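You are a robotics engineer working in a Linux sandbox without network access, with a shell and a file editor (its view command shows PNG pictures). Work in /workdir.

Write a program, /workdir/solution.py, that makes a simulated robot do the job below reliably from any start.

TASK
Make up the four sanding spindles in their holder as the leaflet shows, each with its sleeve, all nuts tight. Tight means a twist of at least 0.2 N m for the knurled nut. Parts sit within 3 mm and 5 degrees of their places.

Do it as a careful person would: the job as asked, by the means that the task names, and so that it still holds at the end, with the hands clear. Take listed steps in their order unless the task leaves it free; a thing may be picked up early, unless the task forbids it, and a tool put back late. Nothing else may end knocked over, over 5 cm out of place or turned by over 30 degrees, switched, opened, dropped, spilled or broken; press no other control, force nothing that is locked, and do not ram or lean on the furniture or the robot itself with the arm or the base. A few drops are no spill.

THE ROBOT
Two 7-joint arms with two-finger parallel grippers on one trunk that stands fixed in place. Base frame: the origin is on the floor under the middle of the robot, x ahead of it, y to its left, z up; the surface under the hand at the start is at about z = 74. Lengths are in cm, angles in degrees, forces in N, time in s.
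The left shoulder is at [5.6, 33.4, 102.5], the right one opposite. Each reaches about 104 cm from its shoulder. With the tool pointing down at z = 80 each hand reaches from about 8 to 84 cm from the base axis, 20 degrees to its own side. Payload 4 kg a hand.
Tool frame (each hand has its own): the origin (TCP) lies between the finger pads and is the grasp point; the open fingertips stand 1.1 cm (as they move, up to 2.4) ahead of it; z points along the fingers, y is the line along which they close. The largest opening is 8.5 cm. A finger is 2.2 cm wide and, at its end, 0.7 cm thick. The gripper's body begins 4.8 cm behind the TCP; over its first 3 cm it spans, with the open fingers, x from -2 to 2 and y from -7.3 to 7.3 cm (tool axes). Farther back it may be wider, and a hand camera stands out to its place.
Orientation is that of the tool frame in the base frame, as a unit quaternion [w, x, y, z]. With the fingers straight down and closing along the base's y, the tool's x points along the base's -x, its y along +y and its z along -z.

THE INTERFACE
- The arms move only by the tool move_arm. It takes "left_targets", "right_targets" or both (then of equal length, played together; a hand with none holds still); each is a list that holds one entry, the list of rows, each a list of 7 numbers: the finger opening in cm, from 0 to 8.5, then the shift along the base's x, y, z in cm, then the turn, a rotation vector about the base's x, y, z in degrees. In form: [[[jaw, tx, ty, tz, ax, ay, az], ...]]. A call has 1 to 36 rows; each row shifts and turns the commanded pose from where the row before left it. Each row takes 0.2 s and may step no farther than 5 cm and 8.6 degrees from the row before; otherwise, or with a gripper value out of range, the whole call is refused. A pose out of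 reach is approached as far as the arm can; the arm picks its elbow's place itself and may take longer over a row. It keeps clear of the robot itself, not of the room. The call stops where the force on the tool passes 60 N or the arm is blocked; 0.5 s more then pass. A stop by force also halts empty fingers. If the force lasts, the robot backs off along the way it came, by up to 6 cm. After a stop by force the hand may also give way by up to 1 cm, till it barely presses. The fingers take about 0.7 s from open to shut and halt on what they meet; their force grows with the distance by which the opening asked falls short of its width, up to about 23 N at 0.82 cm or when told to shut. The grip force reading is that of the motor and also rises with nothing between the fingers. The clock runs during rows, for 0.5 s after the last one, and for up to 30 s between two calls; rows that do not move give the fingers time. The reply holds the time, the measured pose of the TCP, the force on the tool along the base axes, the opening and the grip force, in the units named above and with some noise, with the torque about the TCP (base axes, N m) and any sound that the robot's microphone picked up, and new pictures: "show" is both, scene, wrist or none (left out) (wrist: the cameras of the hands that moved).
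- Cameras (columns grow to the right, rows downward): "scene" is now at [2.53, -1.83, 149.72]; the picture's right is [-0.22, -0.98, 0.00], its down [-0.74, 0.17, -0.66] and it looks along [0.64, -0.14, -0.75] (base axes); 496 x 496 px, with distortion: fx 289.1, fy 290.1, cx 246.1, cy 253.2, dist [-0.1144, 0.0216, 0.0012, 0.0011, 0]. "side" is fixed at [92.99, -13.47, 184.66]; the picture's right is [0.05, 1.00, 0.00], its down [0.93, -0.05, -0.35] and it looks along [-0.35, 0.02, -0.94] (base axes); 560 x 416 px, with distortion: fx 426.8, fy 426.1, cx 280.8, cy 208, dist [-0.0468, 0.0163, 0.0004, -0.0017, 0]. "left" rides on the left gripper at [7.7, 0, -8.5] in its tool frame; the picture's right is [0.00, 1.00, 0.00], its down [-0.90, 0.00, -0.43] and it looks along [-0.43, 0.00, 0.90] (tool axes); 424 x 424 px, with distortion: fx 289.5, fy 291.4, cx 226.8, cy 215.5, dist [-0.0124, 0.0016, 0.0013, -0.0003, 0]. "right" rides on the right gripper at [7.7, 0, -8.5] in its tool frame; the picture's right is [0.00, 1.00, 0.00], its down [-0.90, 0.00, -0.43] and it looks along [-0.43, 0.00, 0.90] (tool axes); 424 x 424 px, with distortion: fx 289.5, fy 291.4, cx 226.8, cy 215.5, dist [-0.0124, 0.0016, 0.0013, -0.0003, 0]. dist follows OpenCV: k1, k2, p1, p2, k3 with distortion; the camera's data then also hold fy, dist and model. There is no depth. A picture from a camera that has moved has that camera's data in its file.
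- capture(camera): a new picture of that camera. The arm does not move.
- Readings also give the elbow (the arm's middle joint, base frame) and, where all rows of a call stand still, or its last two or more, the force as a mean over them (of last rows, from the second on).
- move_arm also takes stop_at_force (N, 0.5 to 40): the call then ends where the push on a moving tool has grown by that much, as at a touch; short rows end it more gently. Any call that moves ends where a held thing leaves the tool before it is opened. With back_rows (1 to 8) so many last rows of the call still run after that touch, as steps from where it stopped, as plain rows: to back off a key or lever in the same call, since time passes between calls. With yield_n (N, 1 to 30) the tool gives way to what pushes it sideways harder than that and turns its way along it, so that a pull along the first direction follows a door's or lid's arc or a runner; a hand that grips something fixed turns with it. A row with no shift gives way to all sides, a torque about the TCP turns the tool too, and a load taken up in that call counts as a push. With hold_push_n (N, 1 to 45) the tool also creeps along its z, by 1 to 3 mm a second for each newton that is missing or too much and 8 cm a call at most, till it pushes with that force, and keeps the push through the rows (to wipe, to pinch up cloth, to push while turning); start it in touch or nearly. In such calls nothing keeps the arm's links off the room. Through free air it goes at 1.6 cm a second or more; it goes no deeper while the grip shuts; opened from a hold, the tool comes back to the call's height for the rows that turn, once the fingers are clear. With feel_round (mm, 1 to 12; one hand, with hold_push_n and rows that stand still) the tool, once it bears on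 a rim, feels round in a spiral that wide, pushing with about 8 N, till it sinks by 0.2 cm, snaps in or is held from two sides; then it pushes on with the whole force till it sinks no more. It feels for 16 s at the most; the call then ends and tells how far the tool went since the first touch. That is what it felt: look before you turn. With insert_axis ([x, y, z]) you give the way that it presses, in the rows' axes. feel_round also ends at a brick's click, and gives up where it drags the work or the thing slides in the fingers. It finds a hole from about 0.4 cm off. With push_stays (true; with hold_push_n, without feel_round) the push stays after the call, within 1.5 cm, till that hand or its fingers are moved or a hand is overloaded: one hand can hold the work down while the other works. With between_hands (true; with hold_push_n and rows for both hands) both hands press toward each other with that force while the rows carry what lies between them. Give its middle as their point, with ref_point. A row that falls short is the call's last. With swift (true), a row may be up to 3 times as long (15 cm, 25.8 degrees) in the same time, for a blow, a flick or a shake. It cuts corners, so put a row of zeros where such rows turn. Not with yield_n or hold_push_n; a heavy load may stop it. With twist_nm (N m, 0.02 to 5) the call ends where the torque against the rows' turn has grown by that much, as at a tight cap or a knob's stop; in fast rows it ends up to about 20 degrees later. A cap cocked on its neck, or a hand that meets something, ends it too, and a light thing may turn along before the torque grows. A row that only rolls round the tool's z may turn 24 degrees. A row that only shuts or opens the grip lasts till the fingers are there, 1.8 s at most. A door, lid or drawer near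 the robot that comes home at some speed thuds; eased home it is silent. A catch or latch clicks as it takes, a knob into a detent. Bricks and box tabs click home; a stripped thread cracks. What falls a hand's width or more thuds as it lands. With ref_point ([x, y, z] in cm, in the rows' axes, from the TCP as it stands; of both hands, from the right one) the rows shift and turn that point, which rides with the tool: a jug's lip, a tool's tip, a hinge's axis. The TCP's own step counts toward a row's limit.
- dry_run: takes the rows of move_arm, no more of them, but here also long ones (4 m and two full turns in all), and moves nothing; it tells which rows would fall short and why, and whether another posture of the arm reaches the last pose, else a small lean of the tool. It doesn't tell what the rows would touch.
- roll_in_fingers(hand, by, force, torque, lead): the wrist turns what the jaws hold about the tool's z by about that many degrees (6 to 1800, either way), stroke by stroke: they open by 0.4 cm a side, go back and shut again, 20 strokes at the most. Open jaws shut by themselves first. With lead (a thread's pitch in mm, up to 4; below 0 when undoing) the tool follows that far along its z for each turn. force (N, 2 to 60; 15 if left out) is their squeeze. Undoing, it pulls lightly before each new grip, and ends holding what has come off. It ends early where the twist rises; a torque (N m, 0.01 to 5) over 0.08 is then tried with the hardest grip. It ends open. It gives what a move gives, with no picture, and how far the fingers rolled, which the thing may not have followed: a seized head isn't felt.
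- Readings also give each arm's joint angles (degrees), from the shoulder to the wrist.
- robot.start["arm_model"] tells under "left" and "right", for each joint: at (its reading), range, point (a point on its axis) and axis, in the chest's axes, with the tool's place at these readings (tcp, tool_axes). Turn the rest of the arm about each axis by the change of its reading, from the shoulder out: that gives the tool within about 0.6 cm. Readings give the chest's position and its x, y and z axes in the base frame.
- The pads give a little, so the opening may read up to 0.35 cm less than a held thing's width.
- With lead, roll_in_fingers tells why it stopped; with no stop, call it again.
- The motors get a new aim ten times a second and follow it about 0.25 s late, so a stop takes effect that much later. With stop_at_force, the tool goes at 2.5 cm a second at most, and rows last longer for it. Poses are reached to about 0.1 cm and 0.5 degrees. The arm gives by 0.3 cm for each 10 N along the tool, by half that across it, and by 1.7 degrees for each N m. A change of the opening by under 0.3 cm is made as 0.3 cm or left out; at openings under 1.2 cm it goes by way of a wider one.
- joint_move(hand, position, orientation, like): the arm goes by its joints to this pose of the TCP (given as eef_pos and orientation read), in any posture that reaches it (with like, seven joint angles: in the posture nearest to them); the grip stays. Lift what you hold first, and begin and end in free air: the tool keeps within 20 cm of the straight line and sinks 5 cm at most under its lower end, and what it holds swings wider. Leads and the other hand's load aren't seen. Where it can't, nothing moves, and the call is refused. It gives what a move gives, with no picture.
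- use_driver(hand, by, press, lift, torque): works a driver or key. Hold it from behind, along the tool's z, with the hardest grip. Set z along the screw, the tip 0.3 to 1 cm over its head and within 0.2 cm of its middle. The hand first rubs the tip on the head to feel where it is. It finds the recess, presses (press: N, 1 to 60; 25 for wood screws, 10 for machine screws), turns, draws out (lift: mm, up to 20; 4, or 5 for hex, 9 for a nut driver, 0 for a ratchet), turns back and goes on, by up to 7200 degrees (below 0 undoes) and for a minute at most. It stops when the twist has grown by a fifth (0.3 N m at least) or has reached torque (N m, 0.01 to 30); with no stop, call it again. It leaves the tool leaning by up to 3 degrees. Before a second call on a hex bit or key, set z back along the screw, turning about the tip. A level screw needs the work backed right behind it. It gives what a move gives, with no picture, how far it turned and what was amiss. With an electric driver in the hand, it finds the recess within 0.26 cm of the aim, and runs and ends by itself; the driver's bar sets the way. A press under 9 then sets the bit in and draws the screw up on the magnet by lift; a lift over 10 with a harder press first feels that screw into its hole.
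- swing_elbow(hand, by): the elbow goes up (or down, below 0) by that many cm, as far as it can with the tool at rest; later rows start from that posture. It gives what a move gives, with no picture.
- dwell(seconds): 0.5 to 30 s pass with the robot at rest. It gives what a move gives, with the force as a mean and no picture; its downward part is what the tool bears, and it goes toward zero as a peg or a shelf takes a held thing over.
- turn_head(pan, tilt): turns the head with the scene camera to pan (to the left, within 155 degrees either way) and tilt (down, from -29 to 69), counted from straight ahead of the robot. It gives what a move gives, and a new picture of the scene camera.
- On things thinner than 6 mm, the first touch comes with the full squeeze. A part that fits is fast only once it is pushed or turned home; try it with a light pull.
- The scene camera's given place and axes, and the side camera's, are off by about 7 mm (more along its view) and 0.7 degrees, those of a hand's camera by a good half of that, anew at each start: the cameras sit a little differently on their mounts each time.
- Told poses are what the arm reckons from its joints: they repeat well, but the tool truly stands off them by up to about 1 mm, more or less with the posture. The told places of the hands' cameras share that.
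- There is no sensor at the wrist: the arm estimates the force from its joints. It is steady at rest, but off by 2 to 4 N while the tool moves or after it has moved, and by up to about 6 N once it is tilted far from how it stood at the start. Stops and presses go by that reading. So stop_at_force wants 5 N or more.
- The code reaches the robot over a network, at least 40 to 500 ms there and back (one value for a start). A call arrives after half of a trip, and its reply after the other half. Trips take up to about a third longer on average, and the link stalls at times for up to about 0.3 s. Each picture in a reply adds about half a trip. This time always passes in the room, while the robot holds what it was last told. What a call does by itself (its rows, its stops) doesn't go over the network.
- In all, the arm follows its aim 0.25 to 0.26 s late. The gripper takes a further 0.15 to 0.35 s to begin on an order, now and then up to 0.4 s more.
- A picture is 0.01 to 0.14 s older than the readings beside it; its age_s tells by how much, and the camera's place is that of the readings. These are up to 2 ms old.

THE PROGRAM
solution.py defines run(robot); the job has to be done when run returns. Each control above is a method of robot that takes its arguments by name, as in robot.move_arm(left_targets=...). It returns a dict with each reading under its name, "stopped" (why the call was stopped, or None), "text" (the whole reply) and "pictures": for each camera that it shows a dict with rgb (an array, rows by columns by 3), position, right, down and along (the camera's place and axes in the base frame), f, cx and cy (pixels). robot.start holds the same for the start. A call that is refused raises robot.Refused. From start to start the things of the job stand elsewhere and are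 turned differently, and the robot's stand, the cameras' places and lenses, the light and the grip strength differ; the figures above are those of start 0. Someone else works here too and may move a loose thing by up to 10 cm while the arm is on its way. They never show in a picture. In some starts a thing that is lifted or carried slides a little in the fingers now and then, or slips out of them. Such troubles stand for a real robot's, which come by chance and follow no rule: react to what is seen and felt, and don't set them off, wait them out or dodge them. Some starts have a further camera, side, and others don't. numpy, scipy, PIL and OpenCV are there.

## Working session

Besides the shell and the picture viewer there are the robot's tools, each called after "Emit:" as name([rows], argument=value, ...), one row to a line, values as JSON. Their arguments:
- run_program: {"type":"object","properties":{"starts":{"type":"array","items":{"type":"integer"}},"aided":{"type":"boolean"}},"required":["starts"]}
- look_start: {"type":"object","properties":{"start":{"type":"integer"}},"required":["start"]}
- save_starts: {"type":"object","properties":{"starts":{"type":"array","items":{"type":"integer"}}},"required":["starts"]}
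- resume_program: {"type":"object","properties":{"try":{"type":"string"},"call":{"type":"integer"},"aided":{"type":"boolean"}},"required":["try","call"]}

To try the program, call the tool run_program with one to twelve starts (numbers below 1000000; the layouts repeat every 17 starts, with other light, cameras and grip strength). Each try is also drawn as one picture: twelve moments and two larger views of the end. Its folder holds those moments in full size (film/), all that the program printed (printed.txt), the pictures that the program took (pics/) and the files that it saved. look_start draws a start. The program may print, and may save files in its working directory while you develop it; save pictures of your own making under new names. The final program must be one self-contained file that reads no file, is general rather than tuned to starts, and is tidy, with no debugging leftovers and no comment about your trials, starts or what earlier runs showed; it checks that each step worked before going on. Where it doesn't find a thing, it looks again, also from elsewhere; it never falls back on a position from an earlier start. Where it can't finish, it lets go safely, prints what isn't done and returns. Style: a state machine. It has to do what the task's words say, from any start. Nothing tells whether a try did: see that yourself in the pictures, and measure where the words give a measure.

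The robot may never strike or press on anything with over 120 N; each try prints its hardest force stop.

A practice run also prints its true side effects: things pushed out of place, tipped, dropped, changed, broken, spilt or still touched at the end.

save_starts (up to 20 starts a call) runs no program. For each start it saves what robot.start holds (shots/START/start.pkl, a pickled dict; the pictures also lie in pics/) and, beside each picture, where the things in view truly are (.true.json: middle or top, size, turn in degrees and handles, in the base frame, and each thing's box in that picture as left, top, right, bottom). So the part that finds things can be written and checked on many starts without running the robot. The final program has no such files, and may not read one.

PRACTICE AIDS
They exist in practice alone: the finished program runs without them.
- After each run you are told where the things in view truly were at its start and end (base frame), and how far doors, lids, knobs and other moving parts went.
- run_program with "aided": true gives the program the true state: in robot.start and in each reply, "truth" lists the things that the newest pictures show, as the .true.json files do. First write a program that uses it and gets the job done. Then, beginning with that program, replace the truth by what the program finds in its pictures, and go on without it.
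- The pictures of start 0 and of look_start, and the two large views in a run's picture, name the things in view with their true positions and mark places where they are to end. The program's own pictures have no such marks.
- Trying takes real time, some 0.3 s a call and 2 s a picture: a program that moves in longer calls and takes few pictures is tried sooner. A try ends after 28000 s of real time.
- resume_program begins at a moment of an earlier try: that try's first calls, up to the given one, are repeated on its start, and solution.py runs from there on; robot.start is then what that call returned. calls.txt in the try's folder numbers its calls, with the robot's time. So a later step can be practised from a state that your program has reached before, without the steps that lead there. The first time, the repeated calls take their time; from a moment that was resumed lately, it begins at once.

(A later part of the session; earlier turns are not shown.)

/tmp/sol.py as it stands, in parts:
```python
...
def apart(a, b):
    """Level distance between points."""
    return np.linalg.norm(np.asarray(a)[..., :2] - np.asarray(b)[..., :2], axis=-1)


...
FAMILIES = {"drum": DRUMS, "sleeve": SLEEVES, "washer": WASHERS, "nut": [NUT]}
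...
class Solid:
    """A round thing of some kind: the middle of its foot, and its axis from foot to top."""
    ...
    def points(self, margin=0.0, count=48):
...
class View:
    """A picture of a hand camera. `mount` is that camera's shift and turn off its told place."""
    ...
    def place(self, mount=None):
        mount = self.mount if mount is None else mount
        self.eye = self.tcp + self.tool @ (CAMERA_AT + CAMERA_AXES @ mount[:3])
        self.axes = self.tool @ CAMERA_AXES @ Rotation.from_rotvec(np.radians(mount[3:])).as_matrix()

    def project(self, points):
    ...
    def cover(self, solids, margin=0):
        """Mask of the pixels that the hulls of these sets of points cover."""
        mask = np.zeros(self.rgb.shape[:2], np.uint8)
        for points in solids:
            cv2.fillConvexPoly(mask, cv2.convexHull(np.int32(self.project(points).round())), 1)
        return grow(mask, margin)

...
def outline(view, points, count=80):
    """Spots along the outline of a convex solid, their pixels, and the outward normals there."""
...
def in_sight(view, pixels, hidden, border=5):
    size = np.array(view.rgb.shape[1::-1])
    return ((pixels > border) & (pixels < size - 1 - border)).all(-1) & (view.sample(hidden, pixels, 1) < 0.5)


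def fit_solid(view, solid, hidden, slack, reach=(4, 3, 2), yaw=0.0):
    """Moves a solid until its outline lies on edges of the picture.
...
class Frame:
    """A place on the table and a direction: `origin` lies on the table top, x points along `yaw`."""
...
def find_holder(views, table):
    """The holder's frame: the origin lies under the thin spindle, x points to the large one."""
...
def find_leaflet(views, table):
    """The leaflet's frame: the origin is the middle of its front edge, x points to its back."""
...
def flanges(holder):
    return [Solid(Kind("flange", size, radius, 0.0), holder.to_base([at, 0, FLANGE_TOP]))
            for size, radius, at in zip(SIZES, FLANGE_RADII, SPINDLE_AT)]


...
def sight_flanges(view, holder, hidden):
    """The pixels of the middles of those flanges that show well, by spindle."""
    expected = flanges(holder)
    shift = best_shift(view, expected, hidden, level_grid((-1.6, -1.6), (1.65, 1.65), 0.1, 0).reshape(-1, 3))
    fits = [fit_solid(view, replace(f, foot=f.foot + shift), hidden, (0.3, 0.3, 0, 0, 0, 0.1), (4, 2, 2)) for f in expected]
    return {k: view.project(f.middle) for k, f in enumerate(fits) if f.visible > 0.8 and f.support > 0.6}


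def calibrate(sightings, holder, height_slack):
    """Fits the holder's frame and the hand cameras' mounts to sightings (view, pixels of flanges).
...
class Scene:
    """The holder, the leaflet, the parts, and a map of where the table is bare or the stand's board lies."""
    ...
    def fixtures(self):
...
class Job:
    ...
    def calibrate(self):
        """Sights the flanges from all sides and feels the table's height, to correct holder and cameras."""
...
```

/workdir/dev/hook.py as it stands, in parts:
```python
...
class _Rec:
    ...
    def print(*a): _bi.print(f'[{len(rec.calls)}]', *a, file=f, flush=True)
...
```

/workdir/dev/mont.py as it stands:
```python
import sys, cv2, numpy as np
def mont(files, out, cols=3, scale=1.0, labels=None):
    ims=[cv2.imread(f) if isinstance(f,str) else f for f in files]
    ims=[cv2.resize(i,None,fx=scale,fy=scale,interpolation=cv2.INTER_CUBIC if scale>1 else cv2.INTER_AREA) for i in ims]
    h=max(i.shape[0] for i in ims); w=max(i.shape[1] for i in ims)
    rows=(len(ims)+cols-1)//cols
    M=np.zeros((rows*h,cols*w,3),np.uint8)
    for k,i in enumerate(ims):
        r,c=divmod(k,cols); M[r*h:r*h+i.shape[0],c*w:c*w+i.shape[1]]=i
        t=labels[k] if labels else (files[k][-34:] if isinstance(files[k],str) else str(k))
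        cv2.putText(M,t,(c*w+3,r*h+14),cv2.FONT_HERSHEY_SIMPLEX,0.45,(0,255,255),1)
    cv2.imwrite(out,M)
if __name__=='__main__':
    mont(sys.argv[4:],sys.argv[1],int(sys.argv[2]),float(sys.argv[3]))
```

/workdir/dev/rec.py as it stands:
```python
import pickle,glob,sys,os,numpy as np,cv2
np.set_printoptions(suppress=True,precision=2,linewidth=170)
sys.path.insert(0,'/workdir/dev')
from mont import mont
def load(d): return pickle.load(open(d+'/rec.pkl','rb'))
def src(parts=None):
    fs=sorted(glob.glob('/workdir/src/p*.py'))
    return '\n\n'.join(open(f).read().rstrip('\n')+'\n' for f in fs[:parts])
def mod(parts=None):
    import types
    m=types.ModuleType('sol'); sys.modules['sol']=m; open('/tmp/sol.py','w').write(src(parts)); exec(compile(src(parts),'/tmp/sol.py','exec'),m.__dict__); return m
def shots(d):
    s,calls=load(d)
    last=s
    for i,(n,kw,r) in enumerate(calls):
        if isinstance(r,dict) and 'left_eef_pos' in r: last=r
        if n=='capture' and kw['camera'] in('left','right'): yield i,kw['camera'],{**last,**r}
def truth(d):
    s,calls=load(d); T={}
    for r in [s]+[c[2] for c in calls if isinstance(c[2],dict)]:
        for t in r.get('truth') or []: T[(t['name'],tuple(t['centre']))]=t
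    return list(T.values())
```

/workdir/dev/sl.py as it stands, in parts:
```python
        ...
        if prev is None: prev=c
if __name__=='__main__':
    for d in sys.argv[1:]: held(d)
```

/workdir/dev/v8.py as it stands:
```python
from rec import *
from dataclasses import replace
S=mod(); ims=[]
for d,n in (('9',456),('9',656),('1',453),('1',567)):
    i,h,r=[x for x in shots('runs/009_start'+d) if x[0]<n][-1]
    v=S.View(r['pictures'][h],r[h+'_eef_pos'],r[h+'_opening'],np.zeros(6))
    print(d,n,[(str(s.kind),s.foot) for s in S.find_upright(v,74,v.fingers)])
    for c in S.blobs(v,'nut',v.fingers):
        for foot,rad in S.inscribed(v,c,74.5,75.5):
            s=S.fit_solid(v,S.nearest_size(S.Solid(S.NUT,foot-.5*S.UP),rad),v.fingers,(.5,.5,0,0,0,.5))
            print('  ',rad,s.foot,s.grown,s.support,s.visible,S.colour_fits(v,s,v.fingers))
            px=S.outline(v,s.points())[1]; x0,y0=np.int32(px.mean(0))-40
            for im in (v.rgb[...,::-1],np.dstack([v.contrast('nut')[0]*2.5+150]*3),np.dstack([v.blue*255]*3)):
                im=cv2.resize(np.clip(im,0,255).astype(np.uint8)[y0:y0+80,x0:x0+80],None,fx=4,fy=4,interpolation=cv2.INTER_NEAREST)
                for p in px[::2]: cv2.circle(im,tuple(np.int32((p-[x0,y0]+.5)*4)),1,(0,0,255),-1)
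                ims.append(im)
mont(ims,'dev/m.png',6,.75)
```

View /workdir/dev/m.png

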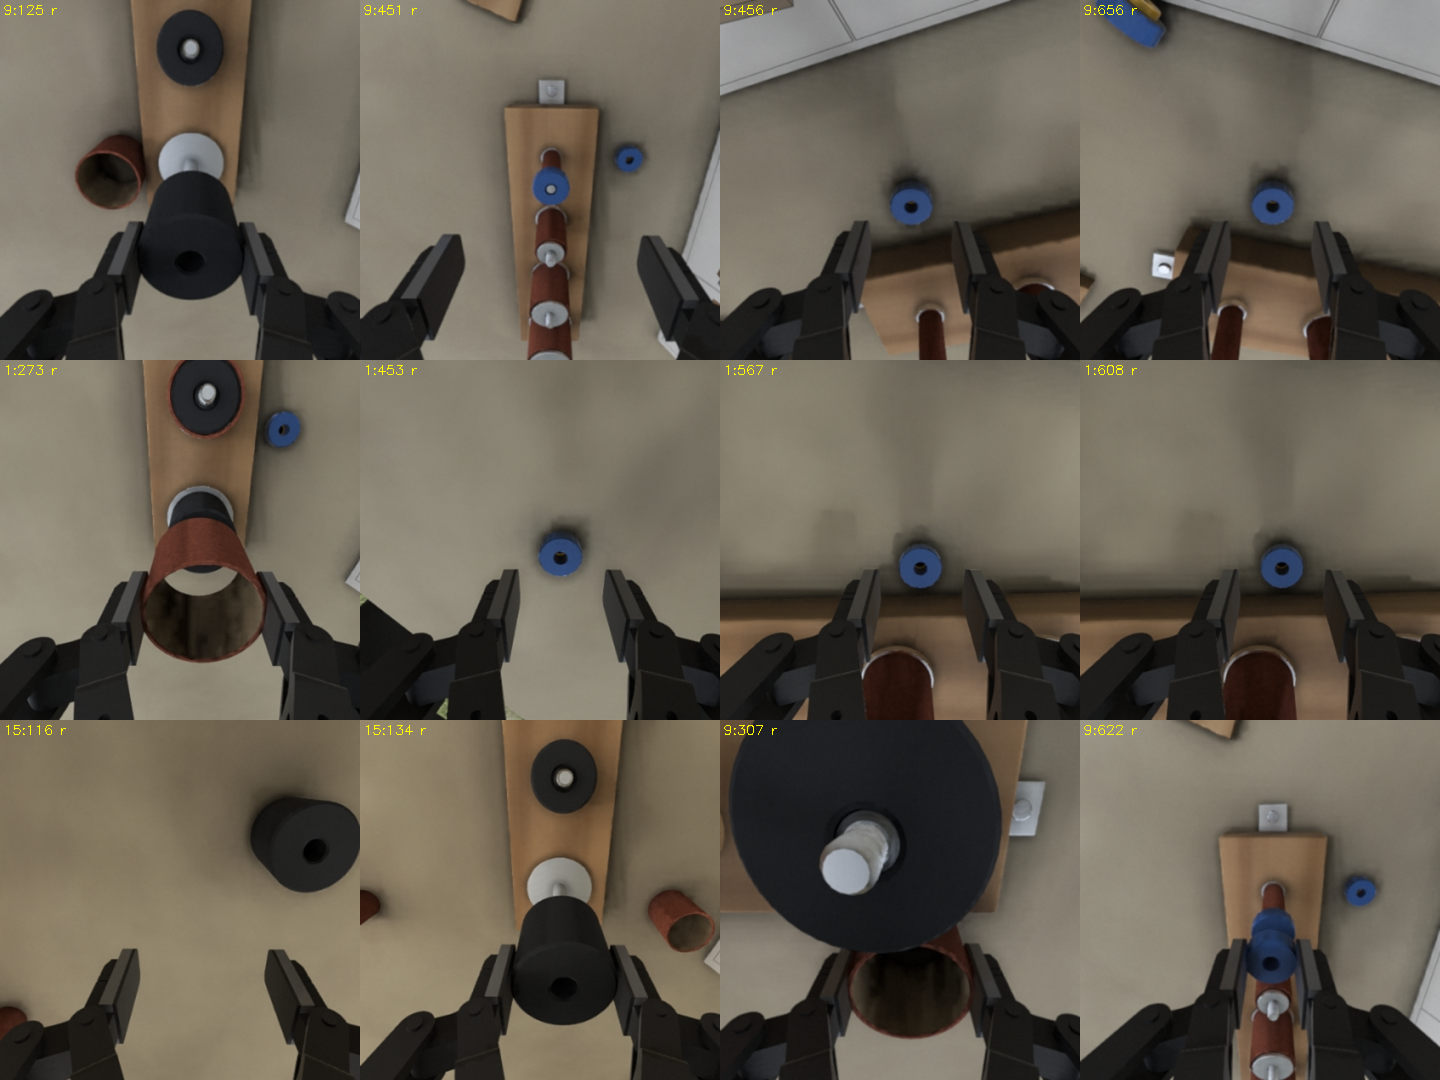

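```bash
cd /workdir && sed -i 's/            px=S.outline/            if rad<.8: continue\n            px=S.outline/' dev/v8.py && python3 dev/v8.py
```

```text
9 456 []
   1.0604548 [ 65.31 -17.48  74.  ] -0.22118999709472137 0.525 1.0 True
9 656 []
   1.0715091 [ 65.28 -17.74  74.  ] -0.19606837965716345 0.6125 1.0 True
   0.51160103 [73.43 -8.66 74.  ] -0.7736027057313495 0.275 1.0 True
1 453 []
   1.091946 [47.31  5.31 74.  ] -0.2064944966343581 0.5625 1.0 True
1 567 []
   1.1527569 [ 74.67 -24.08  74.  ] -0.08759189375030668 0.7375 1.0 False
```

View /workdir/dev/m.png

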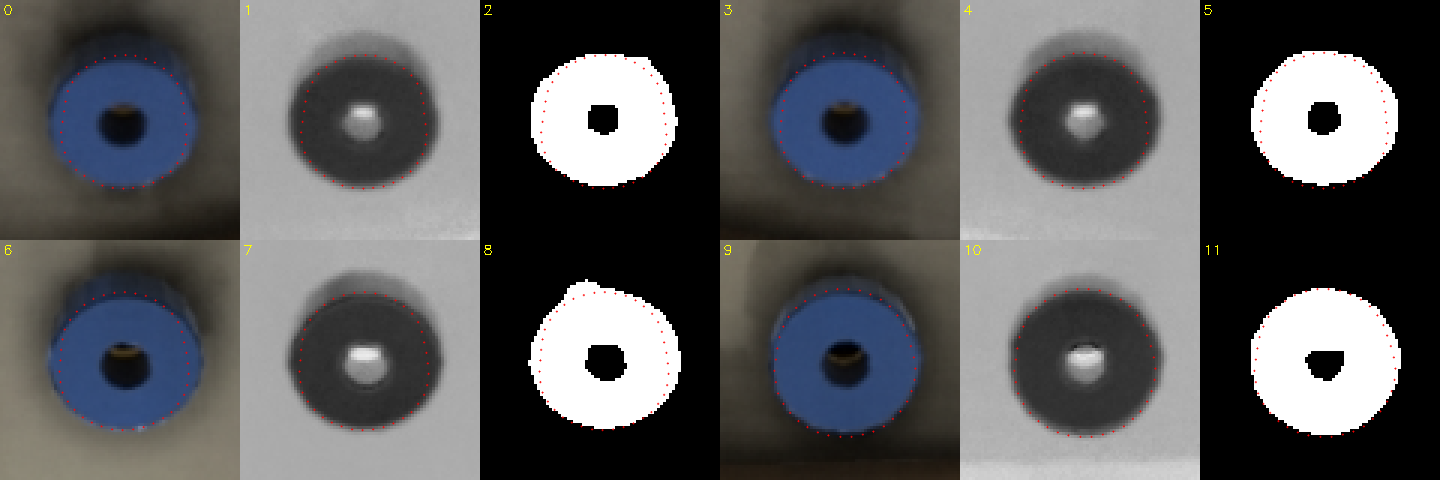

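```bash
cd /workdir && cat > dev/ev.py <<'E'
# offline data: calibrated views with truth
from rec import *
import itertools
S=mod()
def cal(d):
    f=d+'/cal.pkl'
    if not os.path.exists(f):
        M={'left':np.zeros(6),'right':np.zeros(6)}
        vs=[S.View(r['pictures'][h],r[h+'_eef_pos'],r[h+'_opening'],M[h]) for i,h,r in itertools.islice(shots(d),13)]
        H=S.find_holder(vs[:5],74)
        for it in range(2):
            H=S.calibrate([(v,s) for v in vs if (s:=S.sight_flanges(v,H,v.fingers))],H,.04)
            for v in vs: v.place()
        L=S.find_leaflet(vs,74); pickle.dump((H.origin,H.yaw,M,(L.origin,L.yaw)),open(f,'wb'))
    o,y,M,L=pickle.load(open(f,'rb')); return S.Frame(o,y),M,S.Frame(*L)
def kind_of(t):
    k=[q for f in S.FAMILIES.values() for q in f if q.family in t['name'] and q.size in t['name'] and 'stand' not in t['name']]
    return k[0] if k else None
def frames(d):
    H,M,L=cal(d)
    for i,h,r in shots(d):
        v=S.View(r['pictures'][h],r[h+'_eef_pos'],r[h+'_opening'],M[h]); v.i=i+1; v.g=r[h+'_grip_force']; v.h=h
        sc=S.Scene(H,L); v.T=[]
        for t in r.get('truth') or []:
            k=kind_of(t)
            if not k: continue
            s=S.Solid(k,np.array(t['centre'])-[0,0,k.height/2]); s.t=t; v.T.append(s)
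            s.where='held' if v.g>1.5 and np.linalg.norm(s.middle-v.tcp)<4.5 else 'mounted' if min(S.apart(s.foot,f.foot) for f in S.flanges(H))<.6 else 'loose'
            if s.where=='mounted': sc.mounted.append(s)
        yield v,sc
def crop(v,s,half=50):
    c=np.int32(np.clip(v.project(s.middle),half,423-half)); return v.rgb[c[1]-half:c[1]+half,c[0]-half:c[0]+half,::-1].astype(np.uint8)
def pmap(f,xs):
    from multiprocessing import Pool
    cv2.setNumThreads(1); return Pool(2).map(f,xs,1)
E
cat > dev/v9.py <<'E'
from ev import *
def ratio(v,o): return 60*np.log((v.rgb[...,0]+o)/(v.rgb[...,2]+o))
def rel(v,o):
    x=ratio(v,o); return x-np.median(x[v.table])
VAR={'old':lambda v:ratio(v,20),'c25':lambda v:np.maximum(rel(v,10),-25),'c35':lambda v:np.maximum(rel(v,10),-35),'c25/5':lambda v:np.maximum(rel(v,5),-25),'c18':lambda v:np.maximum(rel(v,10),-18),'c35/5':lambda v:np.maximum(rel(v,5),-35)}
def work(d):
    out=[]; rng=np.random.default_rng(0)
    for v,sc in frames(d):
        hid=v.fingers|v.cover(sc.fixtures(),1); hv={}
        for s in v.T:
            if s.kind is not S.NUT or s.t['tilt']>2: continue
            h=hid if s.where=='loose' else v.fingers
            if S.in_sight(v,S.outline(v,s.points())[1],h).mean()<(.85 if s.where=='loose' else .5): continue
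            if s.where=='loose': s.foot[2]=sc.table
            s0=S.replace(s,foot=s.foot+np.r_[rng.normal(0,.1,2),0]); row={}
            for n,f in VAR.items():
                if n not in hv: hv[n]=f(v)
                v.contrast=lambda fam:[hv[n]]
                q=S.fit_solid(v,s0,h,(.5,.5,0,0,0,.3)); r=(s.foot-v.eye)[:2]; r/=np.linalg.norm(r)
                row[n]=((q.foot-s.foot)[:2]@r,q.grown,q.support)
            out.append((s.where if s.where!='loose' else 'near' if np.linalg.norm(s.foot-v.eye)<28 else 'far',row))
    return out
if __name__=='__main__':
    R=sum(pmap(work,sorted(glob.glob('/workdir/runs/00[89]*'))),[])
    for w in ('far','near','held','mounted'):
        for n in VAR:
            A=np.array([r[n] for x,r in R if x==w]); print(f'{w:8s}{n:6s} n{len(A)} radial {np.percentile(A[:,0],[2,50,98])} grown {np.percentile(A[:,1],[2,50,98])} sup {np.percentile(A[:,2],[2,10,50])}')
E
time python3 dev/v9.py
```

```text
far     old    n354 radial [-0.16  0.01  0.19] grown [-0.14 -0.07 -0.02] sup [0.8  0.89 1.  ]
far     c25    n354 radial [-0.15  0.02  0.2 ] grown [0.01 0.06 0.11] sup [0.95 1.   1.  ]
far     c35    n354 radial [-0.15  0.03  0.2 ] grown [-0.05  0.01  0.06] sup [0.93 0.97 1.  ]
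far     c25/5  n354 radial [-0.15  0.02  0.19] grown [0.02 0.06 0.12] sup [0.96 1.   1.  ]
far     c18    n354 radial [-0.16  0.02  0.19] grown [0.05 0.1  0.16] sup [0.96 1.   1.  ]
far     c35/5  n354 radial [-0.15  0.03  0.2 ] grown [-0.04  0.01  0.07] sup [0.94 0.97 1.  ]
near    old    n181 radial [-0.14  0.01  0.14] grown [-0.13 -0.04 -0.01] sup [0.72 0.82 0.91]
near    c25    n181 radial [-0.11  0.01  0.11] grown [-0.    0.02  0.06] sup [0.89 0.94 1.  ]
near    c35    n181 radial [-0.1   0.01  0.12] grown [-0.03 -0.    0.03] sup [0.78 0.9  0.97]
near    c25/5  n181 radial [-0.11  0.01  0.11] grown [0.   0.03 0.07] sup [0.91 0.95 1.  ]
near    c18    n181 radial [-0.11  0.02  0.11] grown [0.02 0.05 0.09] sup [0.94 0.97 1.  ]
near    c35/5  n181 radial [-0.1   0.01  0.11] grown [-0.02  0.    0.03] sup [0.8  0.9  0.99]
held    old    n39 radial [-0.11 -0.    0.1 ] grown [-0.08 -0.04 -0.01] sup [0.5  0.79 0.94]
held    c25    n39 radial [-0.11  0.    0.1 ] grown [-0.04 -0.01  0.01] sup [0.47 0.77 0.98]
held    c35    n39 radial [-0.11  0.    0.09] grown [-0.06 -0.03 -0.01] sup [0.5  0.8  0.96]
held    c25/5  n39 radial [-0.11  0.    0.1 ] grown [-0.04 -0.01  0.01] sup [0.49 0.76 0.98]
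held    c18    n39 radial [-0.12  0.01  0.1 ] grown [-0.03  0.    0.02] sup [0.46 0.52 0.96]
held    c35/5  n39 radial [-0.11  0.    0.09] grown [-0.06 -0.02 -0.  ] sup [0.49 0.78 0.98]
mounted old    n199 radial [-0.13  0.03  0.11] grown [-0.11 -0.06  0.03] sup [0.56 0.58 0.71]
mounted c25    n199 radial [-0.15  0.02  0.13] grown [-0.07  0.    0.11] sup [0.5  0.52 0.7 ]
mounted c35    n199 radial [-0.14  0.02  0.12] grown [-0.1  -0.02  0.07] sup [0.46 0.51 0.7 ]
mounted c25/5  n199 radial [-0.16  0.02  0.13] grown [-0.06  0.01  0.12] sup [0.49 0.52 0.7 ]
mounted c18    n199 radial [-0.15  0.02  0.14] grown [-0.04  0.03  0.24] sup [0.49 0.52 0.69]
mounted c35/5  n199 radial [-0.16  0.02  0.12] grown [-0.09 -0.02  0.07] sup [0.48 0.51 0.7 ]
real	1m10.214s
user	2m4.415s
sys	0m0.870s
```

```bash
cd /workdir && python3 - <<'E'
import sys; sys.path.insert(0,'dev')
from rec import *
s,c=load('runs/009_start9')
for i in range(457,484):
    n,kw,r=c[i]
    if 'left_elbow' in r: print(i,n,r['left_eef_pos'],r['left_elbow'],r['left_joint angles'],(r['stopped'] or '')[:50])
print(c[480][2]['text'][-500:])
for d in sorted(glob.glob('runs/009*')):
    s,c=load(d); E=np.array([r['left_elbow'] for n,k,r in c if 'left_elbow' in r]); print(d,s['left_elbow'],np.sort(np.unique(E[:,1].round(0)))[-8:], sum(n=='swing_elbow' for n,k,r in c))
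print([(j['range']) for j in s['arm_model']['left']['joints']] if 'joints' in s['arm_model']['left'] else s['arm_model']['left'])
E
```

```text
457 move_arm [28.03, 28.87, 110.06] [-1.8, 38.59, 143.5] [32.3, -13.4, 16.3, 107.4, 3.6, 85.4, -16.9] 
458 move_arm [28.03, 28.87, 110.06] [-1.8, 38.59, 143.5] [32.3, -13.4, 16.3, 107.4, 3.6, 85.4, -16.9] 
459 move_arm [39.11, 11.76, 91.0] [18.3, 24.22, 141.71] [37.4, 21.0, 6.4, 108.2, -2.7, 51.3, 83.0] 
461 move_arm [39.17, 11.7, 80.34] [24.6, 19.9, 137.9] [36.5, 32.7, 5.4, 115.1, -5.2, 32.8, 85.1] 
463 move_arm [39.17, 11.7, 80.34] [24.6, 19.9, 137.9] [36.5, 32.7, 5.4, 115.1, -5.2, 32.6, 85.1] 
464 move_arm [39.15, 11.64, 76.85] [26.99, 18.48, 135.9] [35.7, 37.3, 4.3, 116.3, -5.5, 26.9, 85.2] 
465 move_arm [38.99, 11.7, 76.88] [27.0, 18.59, 136.0] [35.7, 37.1, 4.2, 116.6, -5.5, 26.6, 85.2] 
466 move_arm [39.04, 11.81, 76.88] [26.89, 18.7, 136.09] [35.5, 36.9, 4.1, 117.1, -5.3, 25.8, 85.6] 
467 move_arm [39.05, 11.81, 76.88] [27.2, 19.0, 136.0] [34.6, 37.1, 3.5, 116.7, -5.5, 26.5, 86.2] 
468 move_arm [38.99, 11.71, 76.9] [26.91, 18.6, 136.0] [35.7, 37.1, 4.2, 116.6, -5.4, 26.7, 85.1] 
469 move_arm [38.97, 11.72, 76.88] [26.89, 18.59, 136.1] [35.8, 37.0, 4.2, 116.9, -5.4, 26.2, 85.1] 
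471 move_arm [39.1, 11.58, 91.07] [18.3, 24.22, 141.79] [37.6, 20.9, 6.4, 108.1, -2.9, 51.4, 82.3] 
472 move_arm [45.11, -16.18, 90.92] [23.37, 5.32, 128.91] [58.8, 50.8, 18.6, 53.8, -14.7, 77.5, 7.8] 
474 move_arm [45.17, -16.18, 79.73] [24.5, 2.6, 124.89] [59.5, 57.5, 18.7, 61.6, -17.4, 63.7, 10.2] 
475 move_arm [45.18, -16.22, 77.77] [24.91, 2.21, 124.0] [59.4, 58.9, 18.2, 62.4, -17.6, 61.4, 10.4] 
476 move_arm [45.16, -16.14, 76.9] [25.1, 1.99, 123.58] [59.2, 59.6, 17.9, 62.7, -17.7, 60.4, 10.4] stopped in row 12 (left hand): the force on the to
477 move_arm [45.19, -16.17, 76.9] [25.1, 1.99, 123.58] [59.2, 59.6, 17.9, 62.6, -17.6, 60.5, 10.4] stopped in row 6 (left hand): the force on the too
478 move_arm [45.19, -16.17, 76.89] [25.1, 1.99, 123.58] [59.2, 59.6, 17.9, 62.6, -17.6, 60.5, 10.4] 
479 move_arm [45.17, -16.15, 91.0] [23.51, 5.4, 128.99] [58.7, 50.7, 18.3, 53.8, -14.3, 77.6, 7.7] 
480 move_arm [28.3, 28.26, 109.16] [0.61, 40.69, 143.5] [51.1, -13.3, 28.7, 108.1, 7.2, 85.3, -23.3] stopped in row 18 (left hand): the arm was blocked
481 move_arm [28.3, 28.25, 109.16] [0.61, 40.69, 143.5] [51.2, -13.3, 28.7, 108.1, 7.2, 85.3, -23.3] 
482 move_arm [28.02, 28.98, 109.92] [-0.49, 41.9, 143.12] [50.5, -15.5, 28.5, 108.0, 7.7, 86.0, -23.4] 
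483 swing_elbow [28.01, 28.96, 110.02] [-2.49, 35.79, 143.59] [14.7, -12.4, 3.1, 107.1, 1.0, 85.3, -11.7] 
, 102.7, 1.6, 83.8, 24.6]
right_elbow: [1.1, -32.58, 144.29]
left joints allow a turn about the tool's z of: [270.0, -160.0]
the left upper arm leant on something, up to 60 N
chest position: [-0.01, -0.01, 102.49]
chest axes: [[1.0, 0.0, 0.0], [0.0, 1.0, 0.0], [0.0, 0.0, 1.0]]
head pan, tilt: [-25.0, 55.1]
hardest press of base, trunk or arm so far: 59 N
stops so far: 1
stopped in row 18 (left hand): the arm was blocked (upper arm on something outside); the commanded pose is now the measured one
runs/009_start1 [19.49, 44.9, 140.48] [31. 34. 36. 37. 38. 39. 40. 42.] 24
runs/009_start15 [23.31, 20.29, 138.7] [38. 39. 40. 41. 42. 43. 44. 49.] 18
runs/009_start9 [21.11, 33.2, 141.79] [25. 32. 34. 36. 37. 39. 41. 42.] 12
{'at': [1.68, 21.58, -37.52, 85.77, 13.31, 77.14, 139.73], 'range': [[-175.0, 175.0], [-126.0, 126.0], [-175.0, 175.0], [2.0, 145.0], [-175.0, 175.0], [-117.0, 117.0], [-175.0, 175.0]], 'point': [[6.0, 33.0, -12.84], [6.02, 33.54, 0.0], [13.77, 33.95, 19.56], [21.13, 33.23, 39.27], [36.27, 19.61, 34.78], [44.14, 12.93, 32.43], [44.14, 12.92, 15.68]], 'axis': [[0.0, 0.0, -1.0], [0.0293, 0.9996, 0.0], [0.3676, -0.0108, 0.9299], [0.5894, 0.7761, -0.224], [0.7445, -0.6295, -0.2223], [0.6458, 0.7635, 0.0005], [0.0005, 0.0002, -1.0]], 'slides': [False, False, False, False, False, False, False], 'tcp': [44.15, 12.92, 1.48], 'tool_axes': [[-1.0, -0.0009, -0.0005], [-0.0009, 1.0, 0.0002], [0.0005, 0.0002, -1.0]]}
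```

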